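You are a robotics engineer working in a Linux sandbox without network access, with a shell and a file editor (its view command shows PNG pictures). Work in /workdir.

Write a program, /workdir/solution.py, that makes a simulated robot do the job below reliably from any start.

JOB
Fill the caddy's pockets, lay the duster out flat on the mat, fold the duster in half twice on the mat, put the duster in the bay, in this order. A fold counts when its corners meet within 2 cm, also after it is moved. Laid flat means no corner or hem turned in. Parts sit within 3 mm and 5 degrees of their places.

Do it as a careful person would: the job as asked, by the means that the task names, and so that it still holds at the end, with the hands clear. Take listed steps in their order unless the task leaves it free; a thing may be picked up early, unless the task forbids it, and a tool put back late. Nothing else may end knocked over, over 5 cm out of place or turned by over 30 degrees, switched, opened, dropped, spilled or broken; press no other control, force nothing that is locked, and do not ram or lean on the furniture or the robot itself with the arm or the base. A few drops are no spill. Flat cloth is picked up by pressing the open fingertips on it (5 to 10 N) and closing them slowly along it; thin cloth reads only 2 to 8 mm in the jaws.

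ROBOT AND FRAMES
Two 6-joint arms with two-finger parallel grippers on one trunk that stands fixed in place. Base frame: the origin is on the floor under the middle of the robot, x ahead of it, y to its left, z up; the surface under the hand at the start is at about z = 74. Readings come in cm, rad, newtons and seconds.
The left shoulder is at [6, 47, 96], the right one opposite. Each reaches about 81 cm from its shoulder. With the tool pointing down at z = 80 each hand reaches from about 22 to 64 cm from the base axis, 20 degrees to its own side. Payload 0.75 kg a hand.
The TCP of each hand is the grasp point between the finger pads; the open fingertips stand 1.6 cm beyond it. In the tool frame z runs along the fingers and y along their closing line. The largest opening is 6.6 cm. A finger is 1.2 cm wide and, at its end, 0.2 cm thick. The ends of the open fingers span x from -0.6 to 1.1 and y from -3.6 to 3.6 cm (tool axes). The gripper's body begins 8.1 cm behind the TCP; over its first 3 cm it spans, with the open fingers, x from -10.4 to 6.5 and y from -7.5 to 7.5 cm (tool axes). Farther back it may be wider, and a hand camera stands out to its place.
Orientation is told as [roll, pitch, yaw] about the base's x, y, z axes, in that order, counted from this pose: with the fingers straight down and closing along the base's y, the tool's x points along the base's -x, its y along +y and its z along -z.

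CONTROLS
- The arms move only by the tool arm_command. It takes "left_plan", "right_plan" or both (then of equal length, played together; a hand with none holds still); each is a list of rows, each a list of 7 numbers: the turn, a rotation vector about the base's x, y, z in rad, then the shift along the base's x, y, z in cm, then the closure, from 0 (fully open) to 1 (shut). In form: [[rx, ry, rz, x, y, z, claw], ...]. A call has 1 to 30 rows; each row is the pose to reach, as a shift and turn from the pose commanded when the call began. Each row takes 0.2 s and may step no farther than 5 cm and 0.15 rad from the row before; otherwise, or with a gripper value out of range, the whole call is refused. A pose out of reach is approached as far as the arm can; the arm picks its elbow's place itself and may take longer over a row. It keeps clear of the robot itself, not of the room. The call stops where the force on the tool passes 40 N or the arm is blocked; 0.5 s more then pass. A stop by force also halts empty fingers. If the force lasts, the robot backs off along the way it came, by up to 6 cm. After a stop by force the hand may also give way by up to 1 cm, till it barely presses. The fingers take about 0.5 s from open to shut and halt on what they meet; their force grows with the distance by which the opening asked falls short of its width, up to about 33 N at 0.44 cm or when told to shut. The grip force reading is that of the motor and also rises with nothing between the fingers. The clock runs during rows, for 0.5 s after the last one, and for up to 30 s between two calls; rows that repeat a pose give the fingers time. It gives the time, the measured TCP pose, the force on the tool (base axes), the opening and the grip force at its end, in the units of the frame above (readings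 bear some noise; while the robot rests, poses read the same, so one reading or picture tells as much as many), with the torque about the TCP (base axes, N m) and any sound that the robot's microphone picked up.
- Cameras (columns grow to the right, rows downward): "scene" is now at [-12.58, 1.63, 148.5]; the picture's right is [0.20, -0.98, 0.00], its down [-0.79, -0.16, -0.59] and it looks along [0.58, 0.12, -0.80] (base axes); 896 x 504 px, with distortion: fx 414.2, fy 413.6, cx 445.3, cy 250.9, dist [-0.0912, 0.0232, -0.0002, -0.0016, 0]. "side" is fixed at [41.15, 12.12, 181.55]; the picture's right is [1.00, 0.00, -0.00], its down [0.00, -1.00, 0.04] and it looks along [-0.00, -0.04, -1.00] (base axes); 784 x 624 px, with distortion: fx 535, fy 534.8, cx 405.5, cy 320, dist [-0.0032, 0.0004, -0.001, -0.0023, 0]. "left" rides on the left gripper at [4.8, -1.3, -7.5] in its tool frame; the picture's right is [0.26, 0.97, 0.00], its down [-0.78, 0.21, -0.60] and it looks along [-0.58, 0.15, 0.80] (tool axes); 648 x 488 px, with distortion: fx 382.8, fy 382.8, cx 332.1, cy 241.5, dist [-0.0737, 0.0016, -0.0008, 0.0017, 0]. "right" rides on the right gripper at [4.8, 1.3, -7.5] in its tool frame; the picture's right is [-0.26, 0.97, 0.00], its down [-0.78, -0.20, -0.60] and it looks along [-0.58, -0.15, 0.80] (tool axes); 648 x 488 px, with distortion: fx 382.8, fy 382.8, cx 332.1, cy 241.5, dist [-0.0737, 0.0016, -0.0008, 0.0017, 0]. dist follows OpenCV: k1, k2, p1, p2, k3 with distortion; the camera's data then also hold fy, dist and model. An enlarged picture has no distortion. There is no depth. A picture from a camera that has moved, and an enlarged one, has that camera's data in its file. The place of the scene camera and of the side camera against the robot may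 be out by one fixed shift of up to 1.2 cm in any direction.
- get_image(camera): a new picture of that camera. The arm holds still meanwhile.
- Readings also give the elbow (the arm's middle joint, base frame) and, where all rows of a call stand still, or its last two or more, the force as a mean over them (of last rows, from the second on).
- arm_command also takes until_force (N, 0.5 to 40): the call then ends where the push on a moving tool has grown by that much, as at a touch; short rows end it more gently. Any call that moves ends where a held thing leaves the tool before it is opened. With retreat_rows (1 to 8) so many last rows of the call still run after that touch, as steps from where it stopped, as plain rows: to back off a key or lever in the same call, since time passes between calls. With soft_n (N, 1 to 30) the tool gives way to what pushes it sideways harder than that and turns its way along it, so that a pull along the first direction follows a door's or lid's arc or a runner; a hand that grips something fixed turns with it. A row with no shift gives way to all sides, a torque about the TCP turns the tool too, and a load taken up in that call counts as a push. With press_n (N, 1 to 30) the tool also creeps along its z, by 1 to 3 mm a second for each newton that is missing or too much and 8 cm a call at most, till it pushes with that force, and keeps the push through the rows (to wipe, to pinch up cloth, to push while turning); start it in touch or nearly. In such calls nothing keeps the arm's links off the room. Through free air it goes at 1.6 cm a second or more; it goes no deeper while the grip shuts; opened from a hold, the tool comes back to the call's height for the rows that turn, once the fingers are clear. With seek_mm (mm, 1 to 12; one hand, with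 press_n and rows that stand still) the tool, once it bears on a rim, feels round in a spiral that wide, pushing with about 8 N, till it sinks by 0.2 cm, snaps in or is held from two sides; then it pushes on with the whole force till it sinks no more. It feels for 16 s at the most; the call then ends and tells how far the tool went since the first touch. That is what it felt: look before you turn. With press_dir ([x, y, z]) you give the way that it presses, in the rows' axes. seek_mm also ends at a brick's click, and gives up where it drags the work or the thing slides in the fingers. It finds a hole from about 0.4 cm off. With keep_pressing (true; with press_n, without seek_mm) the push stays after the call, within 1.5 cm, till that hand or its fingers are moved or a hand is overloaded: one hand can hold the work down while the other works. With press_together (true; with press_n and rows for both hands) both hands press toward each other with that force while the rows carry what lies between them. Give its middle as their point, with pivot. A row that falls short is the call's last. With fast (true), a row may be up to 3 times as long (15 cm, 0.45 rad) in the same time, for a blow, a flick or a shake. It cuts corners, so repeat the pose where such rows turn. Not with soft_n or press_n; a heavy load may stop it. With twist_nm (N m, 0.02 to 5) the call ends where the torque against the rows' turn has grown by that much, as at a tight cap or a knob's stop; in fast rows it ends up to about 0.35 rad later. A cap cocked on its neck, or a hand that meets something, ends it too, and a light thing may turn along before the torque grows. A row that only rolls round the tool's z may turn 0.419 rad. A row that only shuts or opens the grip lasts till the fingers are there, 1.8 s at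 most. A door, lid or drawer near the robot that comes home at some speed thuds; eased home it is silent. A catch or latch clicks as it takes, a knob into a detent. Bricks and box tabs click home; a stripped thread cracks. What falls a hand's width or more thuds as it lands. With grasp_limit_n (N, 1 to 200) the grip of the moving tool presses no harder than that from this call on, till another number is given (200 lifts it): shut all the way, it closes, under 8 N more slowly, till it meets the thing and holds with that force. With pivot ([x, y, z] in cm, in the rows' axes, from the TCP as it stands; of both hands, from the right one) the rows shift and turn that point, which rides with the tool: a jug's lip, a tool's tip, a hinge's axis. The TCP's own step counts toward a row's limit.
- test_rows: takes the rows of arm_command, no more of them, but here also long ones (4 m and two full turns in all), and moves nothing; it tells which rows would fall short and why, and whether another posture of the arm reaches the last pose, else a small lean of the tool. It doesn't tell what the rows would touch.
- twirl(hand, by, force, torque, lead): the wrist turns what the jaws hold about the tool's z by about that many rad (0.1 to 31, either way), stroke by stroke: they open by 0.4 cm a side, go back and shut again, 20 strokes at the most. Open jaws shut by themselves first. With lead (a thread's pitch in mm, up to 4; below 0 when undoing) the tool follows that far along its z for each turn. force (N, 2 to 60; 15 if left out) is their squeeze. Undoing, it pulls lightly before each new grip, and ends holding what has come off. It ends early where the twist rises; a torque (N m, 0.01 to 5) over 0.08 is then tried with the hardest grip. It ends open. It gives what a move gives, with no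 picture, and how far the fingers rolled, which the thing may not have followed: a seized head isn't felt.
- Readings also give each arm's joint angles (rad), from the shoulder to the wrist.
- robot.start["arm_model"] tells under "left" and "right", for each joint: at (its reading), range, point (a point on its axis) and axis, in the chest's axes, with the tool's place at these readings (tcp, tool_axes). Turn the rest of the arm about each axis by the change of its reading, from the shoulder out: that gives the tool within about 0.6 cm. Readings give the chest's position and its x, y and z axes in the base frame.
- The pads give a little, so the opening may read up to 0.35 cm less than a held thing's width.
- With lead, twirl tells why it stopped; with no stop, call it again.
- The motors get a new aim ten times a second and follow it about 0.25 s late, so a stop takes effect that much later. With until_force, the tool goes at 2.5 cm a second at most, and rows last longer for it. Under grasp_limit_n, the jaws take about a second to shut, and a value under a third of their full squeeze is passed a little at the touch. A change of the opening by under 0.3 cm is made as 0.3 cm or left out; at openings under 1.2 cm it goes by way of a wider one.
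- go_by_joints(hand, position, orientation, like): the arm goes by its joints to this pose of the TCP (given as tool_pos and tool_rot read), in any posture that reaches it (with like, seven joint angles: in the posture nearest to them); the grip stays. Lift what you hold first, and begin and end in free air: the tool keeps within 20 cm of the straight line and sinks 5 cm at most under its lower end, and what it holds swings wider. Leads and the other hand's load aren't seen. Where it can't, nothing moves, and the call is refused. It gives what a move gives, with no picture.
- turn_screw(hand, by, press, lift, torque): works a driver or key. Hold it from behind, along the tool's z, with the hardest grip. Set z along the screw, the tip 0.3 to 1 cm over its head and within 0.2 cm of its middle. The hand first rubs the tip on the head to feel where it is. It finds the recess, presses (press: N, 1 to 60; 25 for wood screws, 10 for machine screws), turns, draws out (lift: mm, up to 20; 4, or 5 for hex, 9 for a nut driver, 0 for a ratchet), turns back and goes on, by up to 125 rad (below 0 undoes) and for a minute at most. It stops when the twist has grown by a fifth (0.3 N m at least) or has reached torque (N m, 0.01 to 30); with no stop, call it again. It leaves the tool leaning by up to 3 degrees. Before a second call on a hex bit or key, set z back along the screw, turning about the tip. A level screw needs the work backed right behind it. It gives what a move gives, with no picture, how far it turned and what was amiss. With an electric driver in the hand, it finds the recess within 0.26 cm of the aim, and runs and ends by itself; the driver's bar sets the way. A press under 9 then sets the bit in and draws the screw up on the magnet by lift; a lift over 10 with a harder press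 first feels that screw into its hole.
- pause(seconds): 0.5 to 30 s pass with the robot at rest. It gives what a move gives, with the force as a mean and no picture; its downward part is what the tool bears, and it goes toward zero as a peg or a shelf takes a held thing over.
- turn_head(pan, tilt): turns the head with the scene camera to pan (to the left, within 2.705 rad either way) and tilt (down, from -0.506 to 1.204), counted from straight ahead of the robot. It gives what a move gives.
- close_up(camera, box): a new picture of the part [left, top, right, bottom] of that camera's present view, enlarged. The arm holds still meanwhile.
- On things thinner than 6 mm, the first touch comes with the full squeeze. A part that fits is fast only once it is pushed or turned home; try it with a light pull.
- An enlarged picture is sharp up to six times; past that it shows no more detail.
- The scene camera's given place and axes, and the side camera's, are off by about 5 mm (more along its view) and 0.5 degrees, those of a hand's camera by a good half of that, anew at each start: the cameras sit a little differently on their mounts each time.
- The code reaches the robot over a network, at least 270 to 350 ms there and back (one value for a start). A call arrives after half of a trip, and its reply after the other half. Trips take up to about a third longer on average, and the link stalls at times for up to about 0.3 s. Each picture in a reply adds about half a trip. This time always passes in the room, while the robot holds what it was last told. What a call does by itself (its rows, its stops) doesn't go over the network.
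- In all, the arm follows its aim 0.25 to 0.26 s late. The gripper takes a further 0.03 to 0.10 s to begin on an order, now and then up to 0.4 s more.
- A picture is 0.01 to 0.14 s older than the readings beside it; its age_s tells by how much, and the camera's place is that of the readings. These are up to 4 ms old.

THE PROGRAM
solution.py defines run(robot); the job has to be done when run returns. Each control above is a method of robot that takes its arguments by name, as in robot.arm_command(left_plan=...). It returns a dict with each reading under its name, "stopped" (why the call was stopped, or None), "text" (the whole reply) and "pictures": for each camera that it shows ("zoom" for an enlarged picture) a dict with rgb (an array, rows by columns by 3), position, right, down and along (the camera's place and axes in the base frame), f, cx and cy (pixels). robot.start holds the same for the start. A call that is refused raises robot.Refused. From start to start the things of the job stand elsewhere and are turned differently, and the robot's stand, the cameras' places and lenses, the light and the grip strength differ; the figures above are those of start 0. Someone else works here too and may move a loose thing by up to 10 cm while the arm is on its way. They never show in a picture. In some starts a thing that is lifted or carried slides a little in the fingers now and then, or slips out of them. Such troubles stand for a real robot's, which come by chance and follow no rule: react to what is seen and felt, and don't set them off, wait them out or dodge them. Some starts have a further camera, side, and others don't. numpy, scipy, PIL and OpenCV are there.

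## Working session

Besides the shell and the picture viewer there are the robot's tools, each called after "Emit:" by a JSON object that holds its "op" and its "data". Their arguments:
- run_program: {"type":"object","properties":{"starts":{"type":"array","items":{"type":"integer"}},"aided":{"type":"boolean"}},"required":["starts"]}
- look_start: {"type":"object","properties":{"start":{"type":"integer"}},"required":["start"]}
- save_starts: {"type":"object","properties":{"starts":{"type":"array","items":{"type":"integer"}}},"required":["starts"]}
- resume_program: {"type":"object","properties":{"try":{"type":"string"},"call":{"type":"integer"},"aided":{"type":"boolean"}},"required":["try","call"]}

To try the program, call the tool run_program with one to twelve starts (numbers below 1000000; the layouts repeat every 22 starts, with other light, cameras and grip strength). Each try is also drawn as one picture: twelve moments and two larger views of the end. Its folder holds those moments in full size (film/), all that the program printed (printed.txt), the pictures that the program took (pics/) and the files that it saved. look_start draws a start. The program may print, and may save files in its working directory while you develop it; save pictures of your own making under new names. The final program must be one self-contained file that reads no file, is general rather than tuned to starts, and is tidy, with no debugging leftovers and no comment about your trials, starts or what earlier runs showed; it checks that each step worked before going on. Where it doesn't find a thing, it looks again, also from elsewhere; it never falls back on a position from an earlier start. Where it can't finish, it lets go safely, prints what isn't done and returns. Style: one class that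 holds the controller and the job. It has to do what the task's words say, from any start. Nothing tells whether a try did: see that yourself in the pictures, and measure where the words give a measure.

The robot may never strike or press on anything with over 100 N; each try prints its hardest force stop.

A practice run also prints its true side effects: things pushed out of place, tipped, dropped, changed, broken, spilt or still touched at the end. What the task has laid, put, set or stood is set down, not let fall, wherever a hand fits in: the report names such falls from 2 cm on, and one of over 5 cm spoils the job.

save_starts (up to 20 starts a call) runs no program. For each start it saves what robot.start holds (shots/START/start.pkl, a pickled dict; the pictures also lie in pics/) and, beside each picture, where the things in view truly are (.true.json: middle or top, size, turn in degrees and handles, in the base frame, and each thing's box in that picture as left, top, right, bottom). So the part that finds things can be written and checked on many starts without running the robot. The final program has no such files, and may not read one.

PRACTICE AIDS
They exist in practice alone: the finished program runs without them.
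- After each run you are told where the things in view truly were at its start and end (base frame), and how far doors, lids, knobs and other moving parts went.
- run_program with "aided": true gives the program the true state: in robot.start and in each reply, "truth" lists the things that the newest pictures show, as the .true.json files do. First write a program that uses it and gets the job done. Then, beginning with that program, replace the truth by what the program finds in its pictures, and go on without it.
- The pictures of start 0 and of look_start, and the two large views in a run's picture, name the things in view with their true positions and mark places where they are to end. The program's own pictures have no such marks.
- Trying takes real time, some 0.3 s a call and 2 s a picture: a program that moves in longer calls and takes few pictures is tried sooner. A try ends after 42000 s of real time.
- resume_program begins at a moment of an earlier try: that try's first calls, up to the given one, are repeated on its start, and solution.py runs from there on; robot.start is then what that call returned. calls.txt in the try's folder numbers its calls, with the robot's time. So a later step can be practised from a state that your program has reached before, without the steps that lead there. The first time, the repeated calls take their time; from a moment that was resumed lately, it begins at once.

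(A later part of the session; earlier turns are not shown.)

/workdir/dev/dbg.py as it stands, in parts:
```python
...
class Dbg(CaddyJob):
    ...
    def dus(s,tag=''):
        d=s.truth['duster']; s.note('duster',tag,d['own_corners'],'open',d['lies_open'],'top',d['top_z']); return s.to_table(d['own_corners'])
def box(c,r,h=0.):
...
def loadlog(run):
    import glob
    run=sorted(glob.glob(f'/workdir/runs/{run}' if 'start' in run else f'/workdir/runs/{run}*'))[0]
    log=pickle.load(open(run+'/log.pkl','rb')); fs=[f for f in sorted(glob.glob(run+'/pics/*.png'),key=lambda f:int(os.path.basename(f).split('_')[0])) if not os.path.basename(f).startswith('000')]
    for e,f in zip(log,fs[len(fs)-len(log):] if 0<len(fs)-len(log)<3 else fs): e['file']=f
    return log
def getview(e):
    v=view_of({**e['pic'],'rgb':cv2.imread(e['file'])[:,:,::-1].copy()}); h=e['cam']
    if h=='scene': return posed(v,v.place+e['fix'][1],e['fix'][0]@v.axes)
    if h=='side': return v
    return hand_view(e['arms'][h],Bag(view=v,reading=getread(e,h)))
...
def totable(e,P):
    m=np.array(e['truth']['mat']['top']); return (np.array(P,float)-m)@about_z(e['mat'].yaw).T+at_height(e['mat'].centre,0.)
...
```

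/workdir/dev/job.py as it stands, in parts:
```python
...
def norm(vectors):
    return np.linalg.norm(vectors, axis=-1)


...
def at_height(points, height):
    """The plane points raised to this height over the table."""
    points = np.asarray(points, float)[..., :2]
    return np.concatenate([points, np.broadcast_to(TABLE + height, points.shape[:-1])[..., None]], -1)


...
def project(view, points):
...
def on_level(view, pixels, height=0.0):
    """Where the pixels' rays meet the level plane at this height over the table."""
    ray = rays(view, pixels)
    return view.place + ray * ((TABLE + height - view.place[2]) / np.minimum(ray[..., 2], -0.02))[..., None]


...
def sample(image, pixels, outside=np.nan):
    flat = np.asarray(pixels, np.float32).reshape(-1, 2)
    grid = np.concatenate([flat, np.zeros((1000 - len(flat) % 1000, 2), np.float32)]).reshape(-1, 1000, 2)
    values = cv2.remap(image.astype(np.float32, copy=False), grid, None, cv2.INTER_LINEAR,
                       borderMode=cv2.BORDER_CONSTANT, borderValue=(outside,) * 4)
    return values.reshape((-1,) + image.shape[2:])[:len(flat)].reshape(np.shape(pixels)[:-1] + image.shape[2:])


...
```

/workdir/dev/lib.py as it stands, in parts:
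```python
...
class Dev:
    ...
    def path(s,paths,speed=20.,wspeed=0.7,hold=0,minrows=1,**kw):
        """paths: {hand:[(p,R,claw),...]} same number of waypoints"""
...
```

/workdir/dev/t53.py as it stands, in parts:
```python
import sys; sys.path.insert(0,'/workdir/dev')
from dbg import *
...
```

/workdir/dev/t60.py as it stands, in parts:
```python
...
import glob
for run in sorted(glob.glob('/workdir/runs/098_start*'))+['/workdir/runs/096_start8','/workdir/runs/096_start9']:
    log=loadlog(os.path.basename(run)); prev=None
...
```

View /workdir/v/s.png

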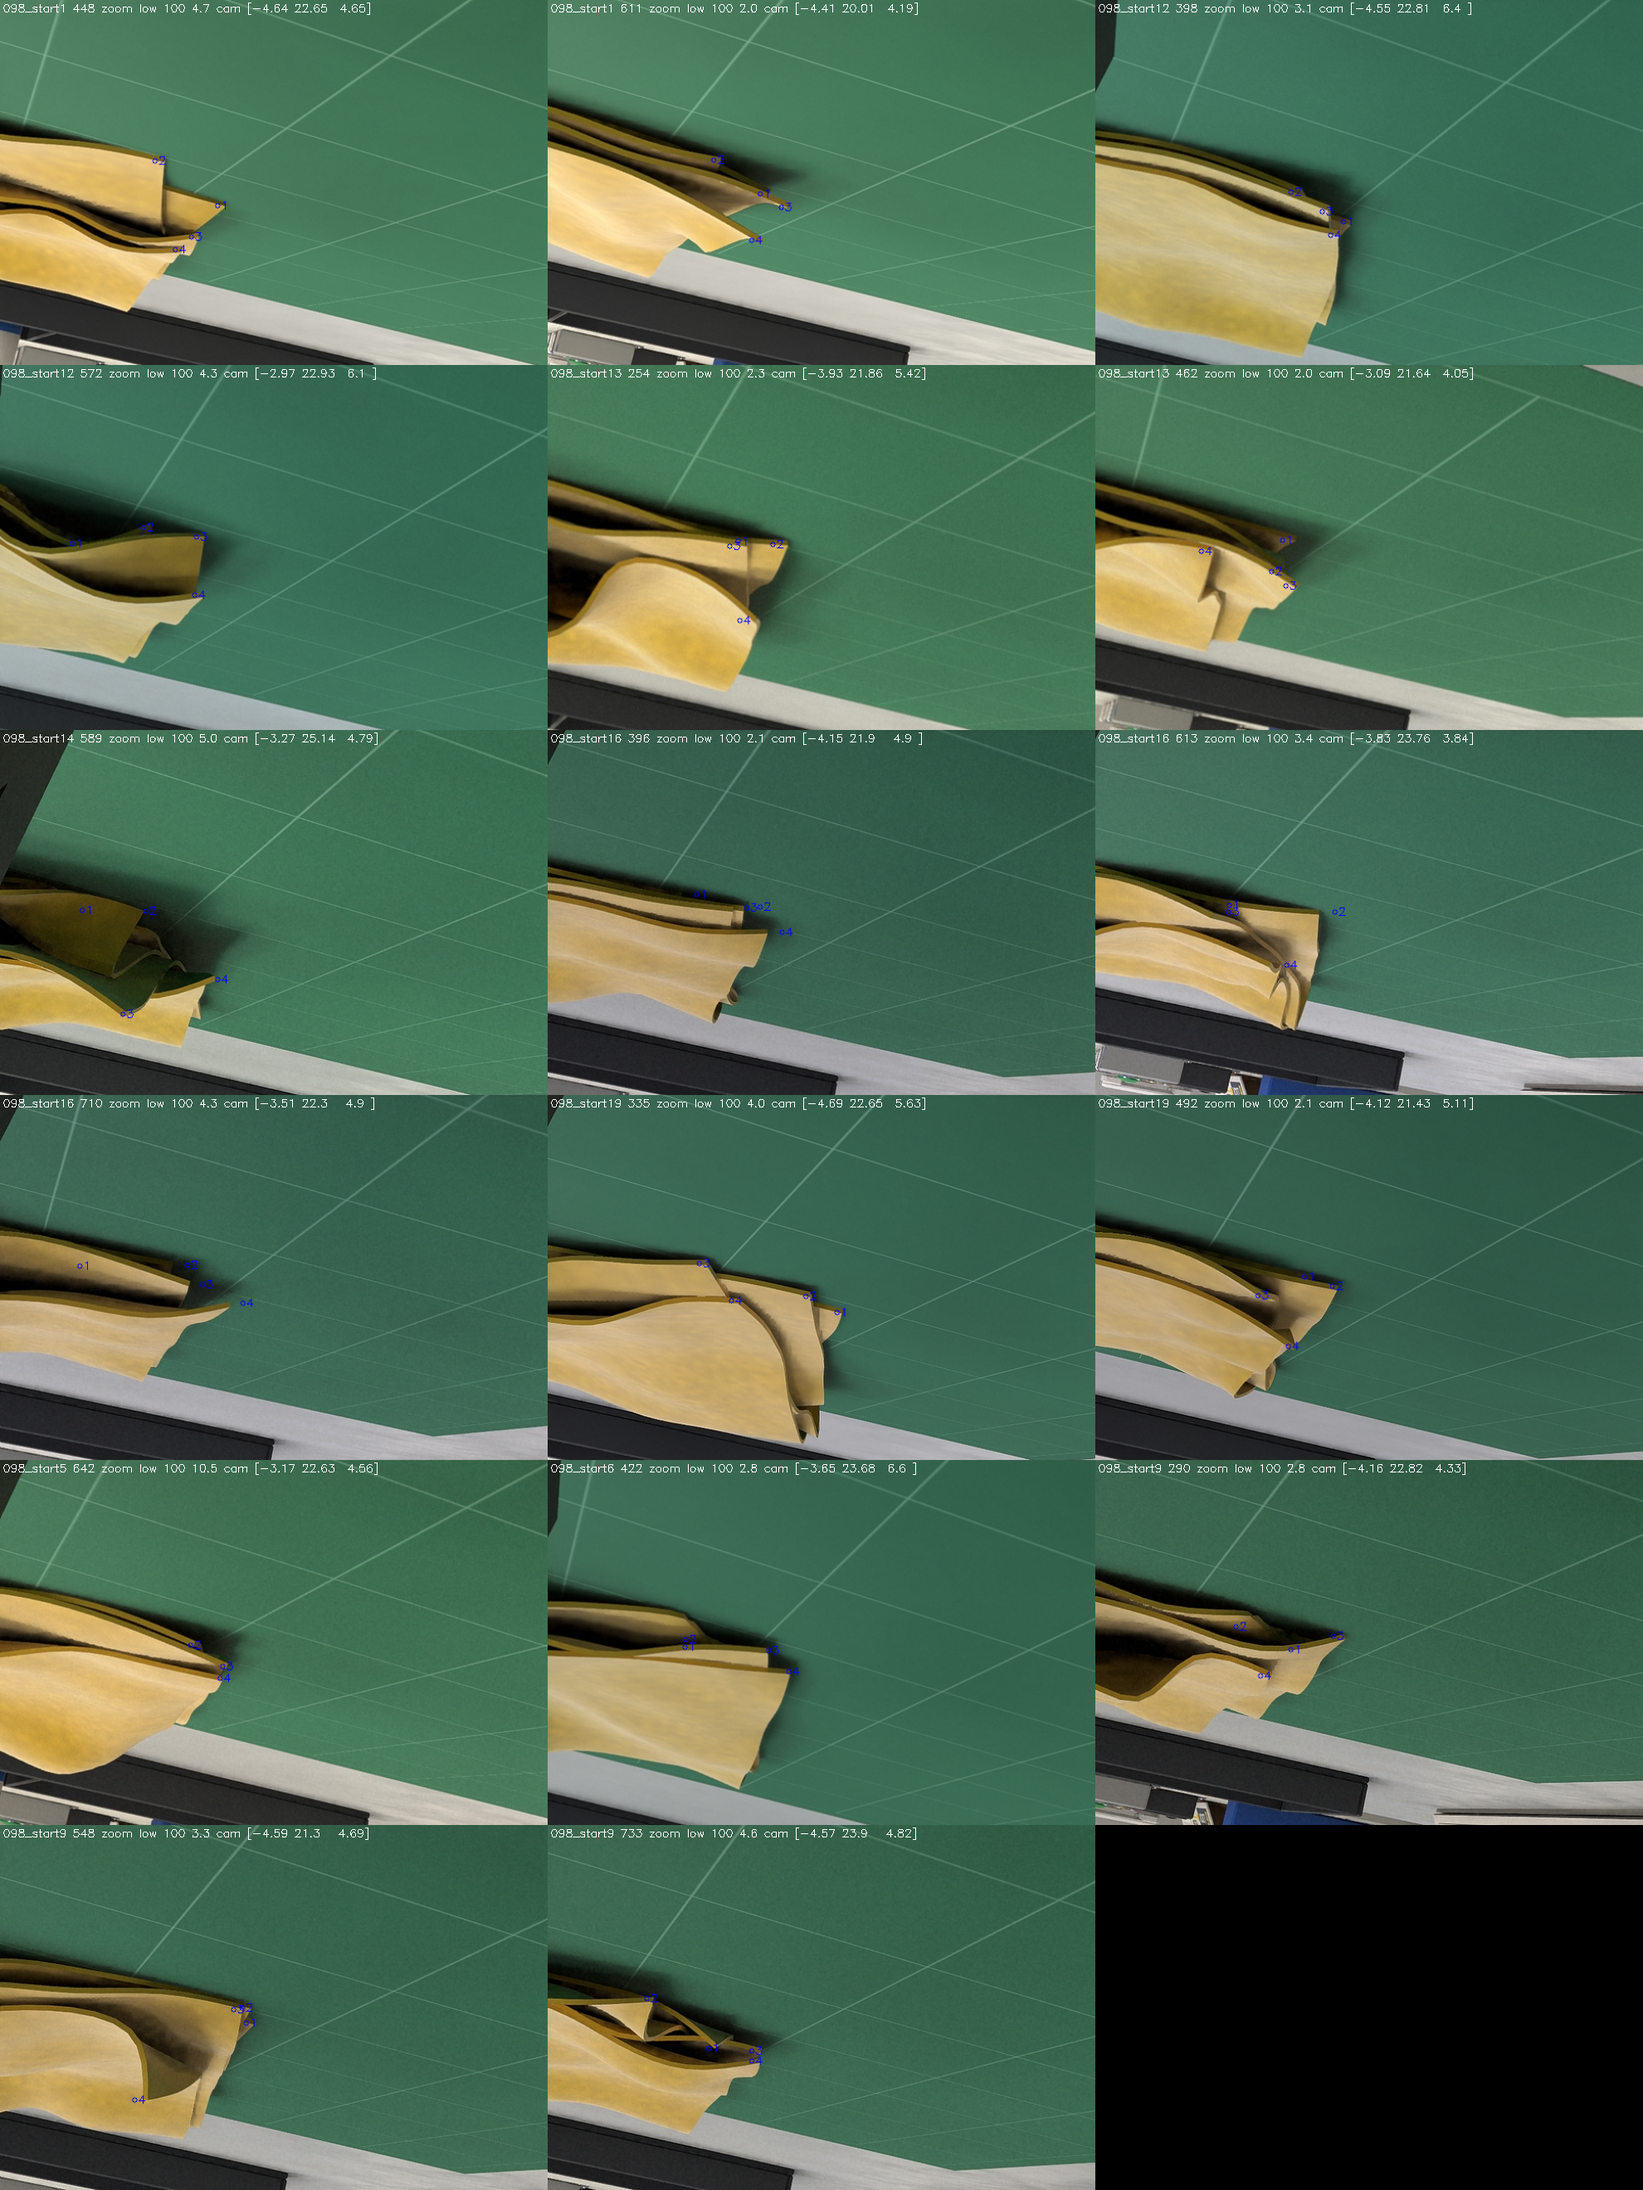

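```bash
cd /workdir; cat > dev/t61.py <<'E'
import sys; sys.path.insert(0,'/workdir/dev')
from dbg import *
import glob
tag=sys.argv[1]; R=float(sys.argv[2]); ims=[]
for run in sorted(glob.glob('/workdir/runs/098_start*')):
    r=os.path.basename(run)
    for e in loadlog(r):
        if str(e['tag']).startswith(tag) and 'order' in e:
            v=getview(e); C=totable(e,e['truth']['duster']['own_corners'])[e['order']]; c=np.median(C,0)-[R-4.5,R-4.5,0]
            st=2*R/380; g=np.mgrid[R:-R:-st,R:-R:-st].transpose(1,2,0)[:380,:380]; P=at_height(c[:2]+g,.8)
            im=sample(v.rgb,project(v,P),0.).astype(np.uint8)[:,:,::-1].copy()
            for k in range(4):
                q=on_level(v,project(v,C[k]),.8); p=((R-(q-c)[:2])/st)[::-1].astype(int); cv2.putText(im,str(k+1),(int(p[0])-4,int(p[1])+4),0,.45,(255,0,0),1)
            cv2.putText(im,f"{r[4:]} {e['n']} {norm(C[:,None]-C[None]).max():.1f}",(3,14),0,.5,(255,255,255),1); ims.append(im)
ims+=[ims[0]*0]*(-len(ims)%5)
cv2.imwrite('v/s.png',np.vstack([np.hstack(ims[i:i+5]) for i in range(0,len(ims),5)]))
E
python3 dev/t61.py "probe top" 6.5; cp v/s.png v/s_top.png; python3 dev/t61.py "zoom high" 6; cp v/s.png v/s_high.png
```

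```text
(no output)
```

View /workdir/v/s_high.png

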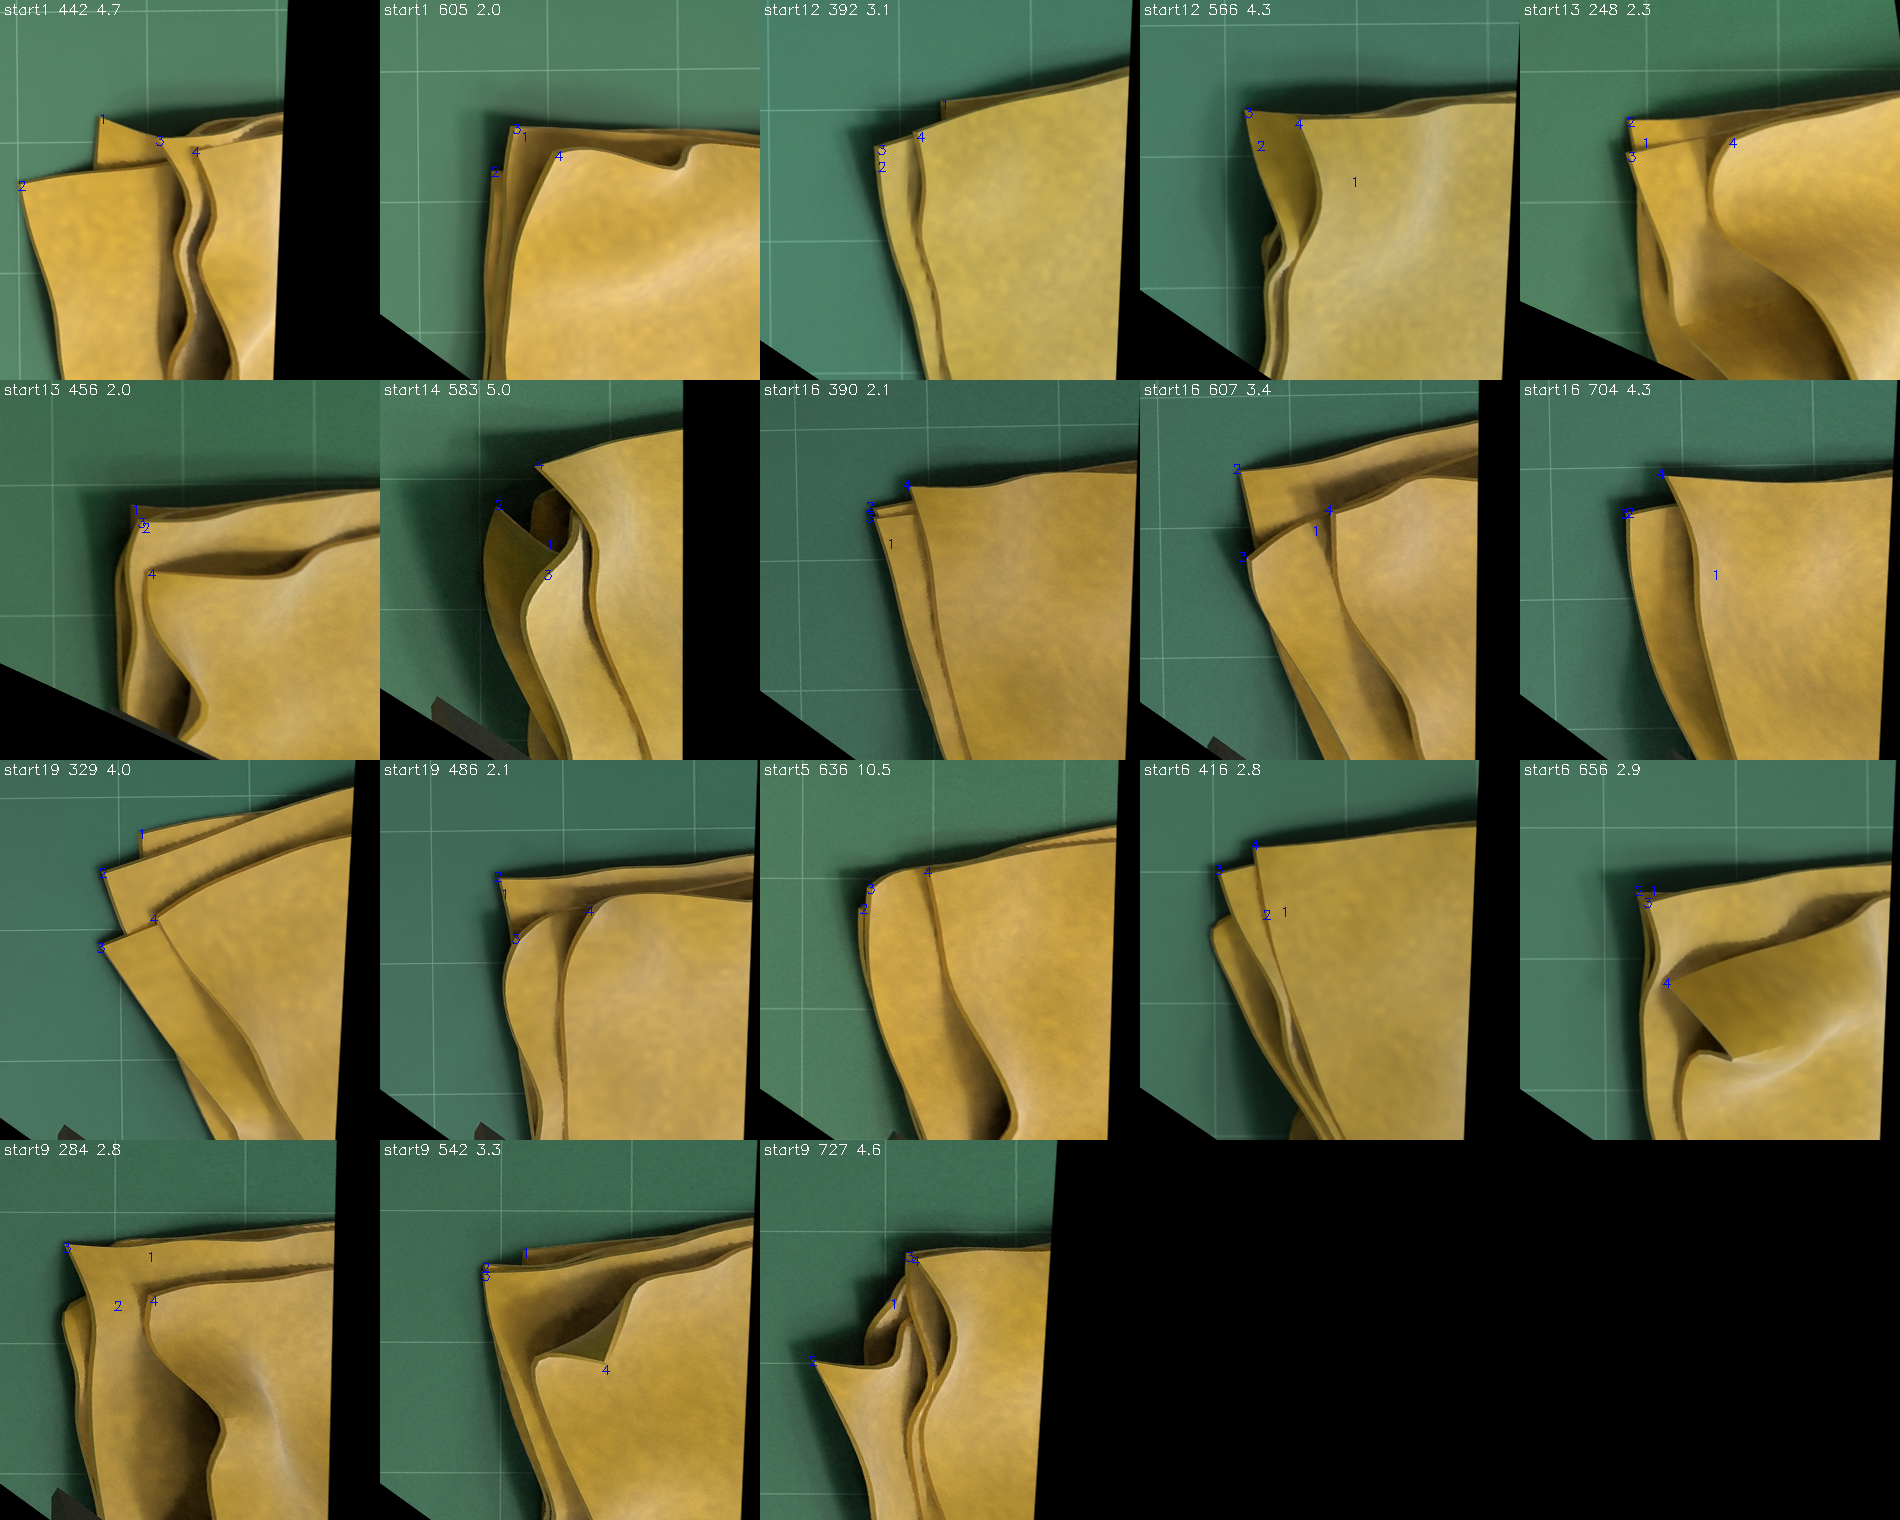

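View /workdir/v/s_top.png

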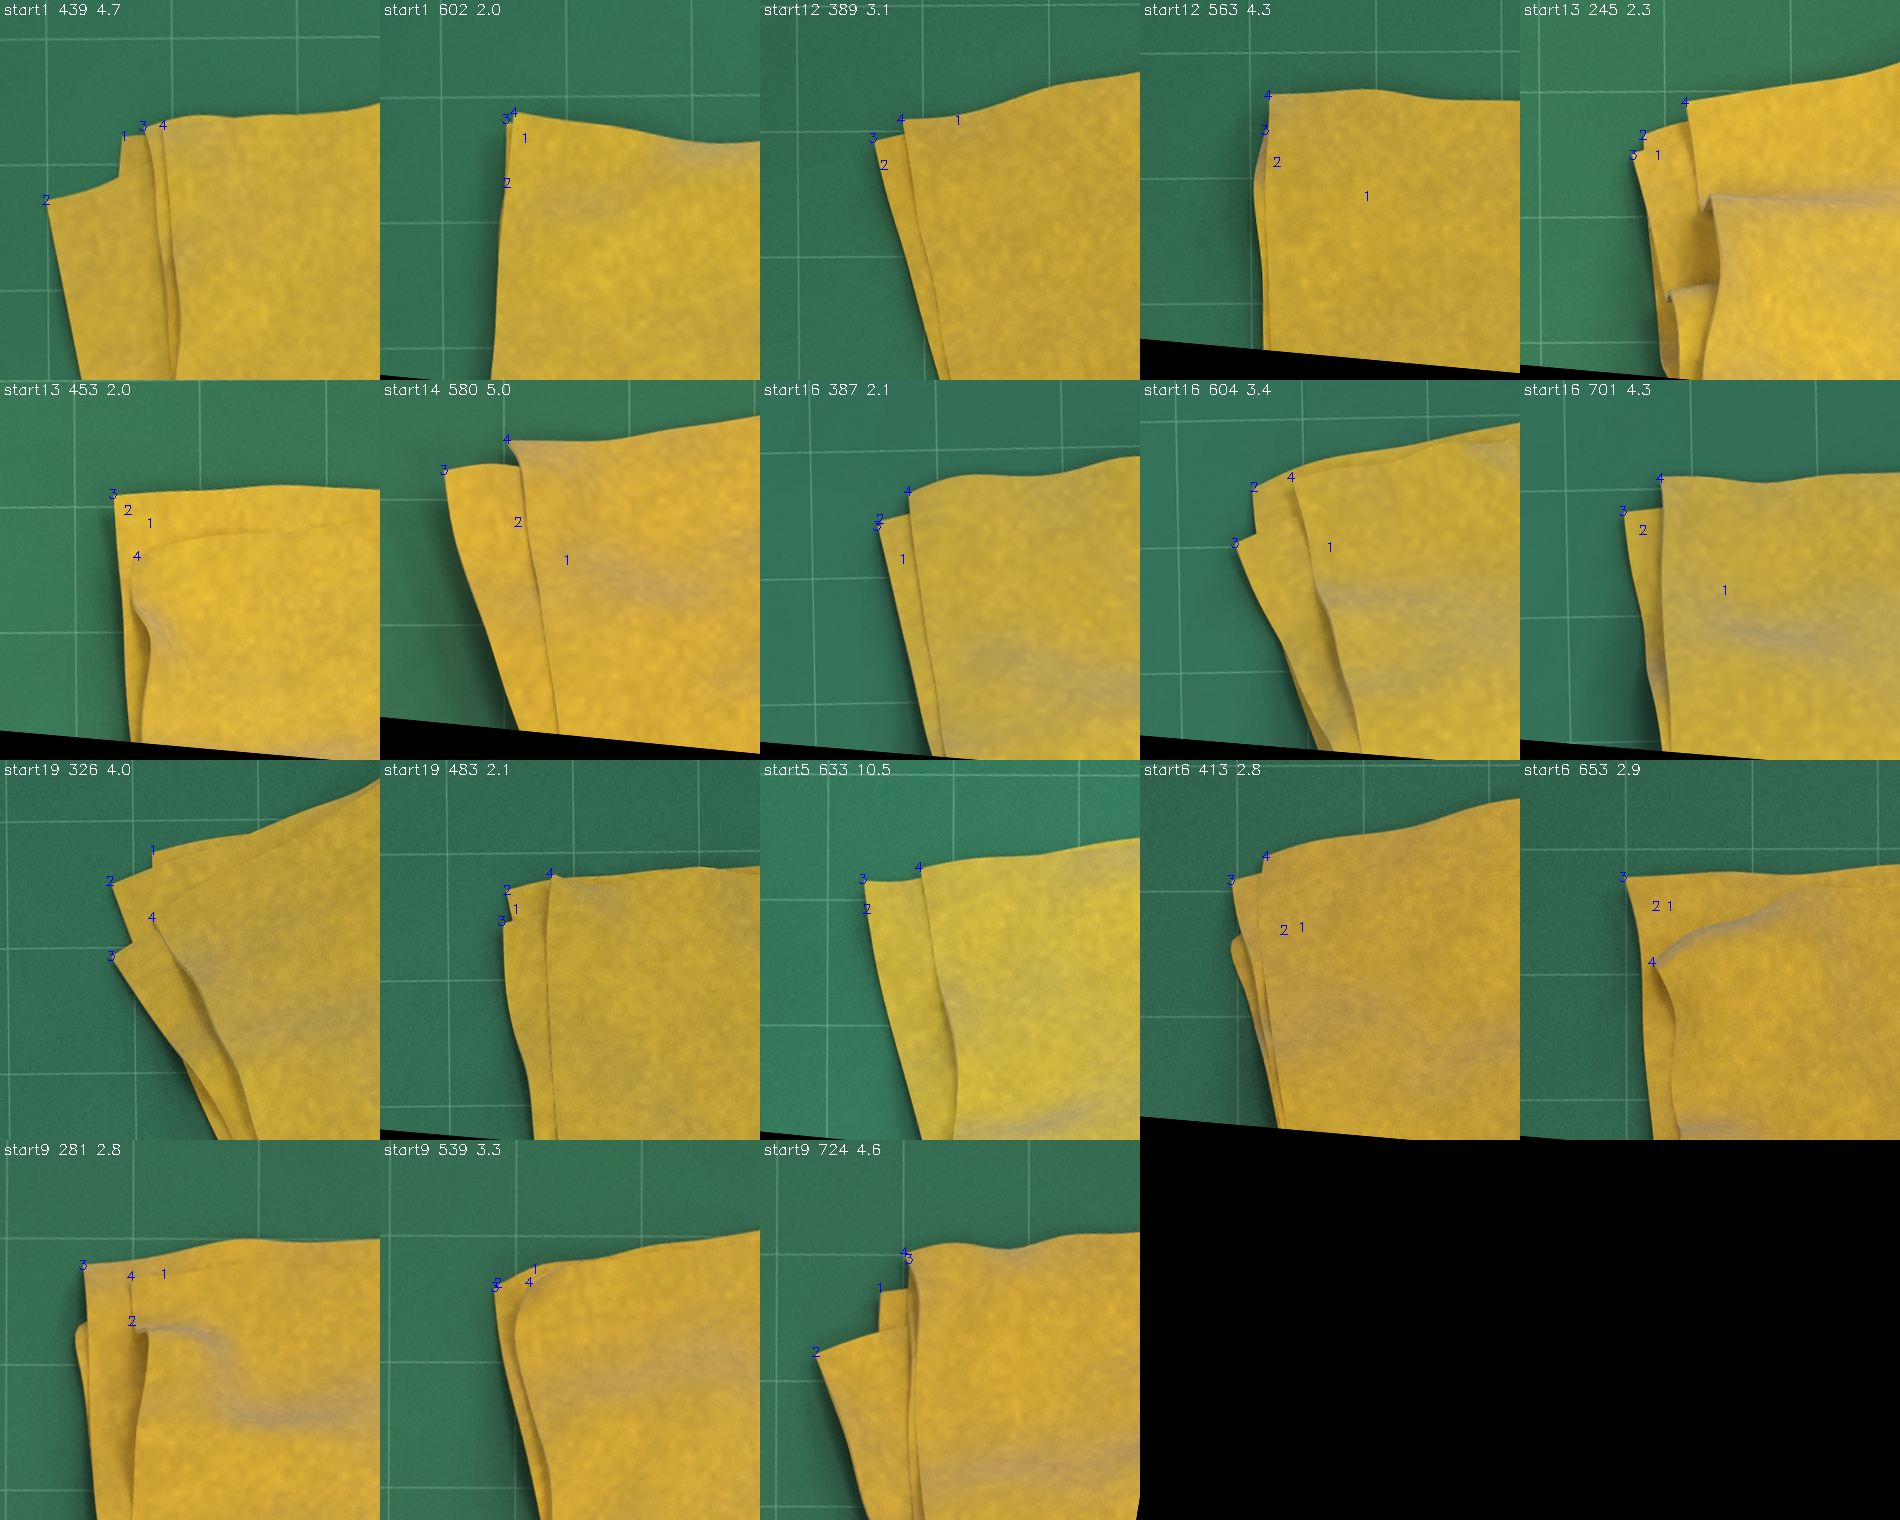

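```bash
cd /workdir; ls -la --time-style=full-iso . | head -30; ls -d --time-style=full-iso -l runs/001_* runs/050_start8 runs/080_start0 runs/096_start5 runs/098_start0; grep -r -i -l -E "minutes left|deadline|UTC" --include=*.txt --include=*.md --include=*.json . 2>/dev/null | head
```

```text
total 52
drwxr-xr-x  10 agent agent  4096 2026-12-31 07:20:42.256982006 +0000 .
drwxr-xr-x  22 root  root   4096 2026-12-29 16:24:04.370664844 +0000 ..
drwxr-xr-x   2 agent agent  4096 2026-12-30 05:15:39.902281665 +0000 cache
drwxr-xr-x   8 agent agent  4096 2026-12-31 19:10:59.798779543 +0000 dev
drwxr-xr-x   2 agent agent  4096 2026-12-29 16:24:04.380328997 +0000 pics
drwxr-xr-x 257 agent agent 12288 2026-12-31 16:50:23.698423722 +0000 runs
drwxr-xr-x  28 agent agent  4096 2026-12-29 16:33:54.792353900 +0000 shots
-rw-r--r--   1 agent agent    83 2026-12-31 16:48:21.738418578 +0000 solution.py
drwxr-xr-x   2 agent agent  4096 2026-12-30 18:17:27.215718216 +0000 src
drwxr-xr-x   3 agent agent  4096 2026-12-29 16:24:04.370664844 +0000 start0
drwxr-xr-x   2 agent agent  4096 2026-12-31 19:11:02.630779662 +0000 v
drwxr-xr-x 4 agent agent 4096 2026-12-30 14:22:11.439664757 +0000 runs/050_start8
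drwxr-xr-x 4 agent agent 4096 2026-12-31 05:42:26.592733336 +0000 runs/080_start0
drwxr-xr-x 4 agent agent 4096 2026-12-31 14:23:25.330051778 +0000 runs/096_start5
drwxr-xr-x 4 agent agent 4096 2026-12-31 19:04:23.262762817 +0000 runs/098_start0ls: cannot access 'runs/001_*': No such file or directory
```

Emit:
{"op": "save_starts", "data": {"starts": [0]}}

```text
shots/0: start.pkl, pics/000_scene.true.json, pics/000_right.true.json, pics/000_left.true.json, pics/000_side.true.json
```

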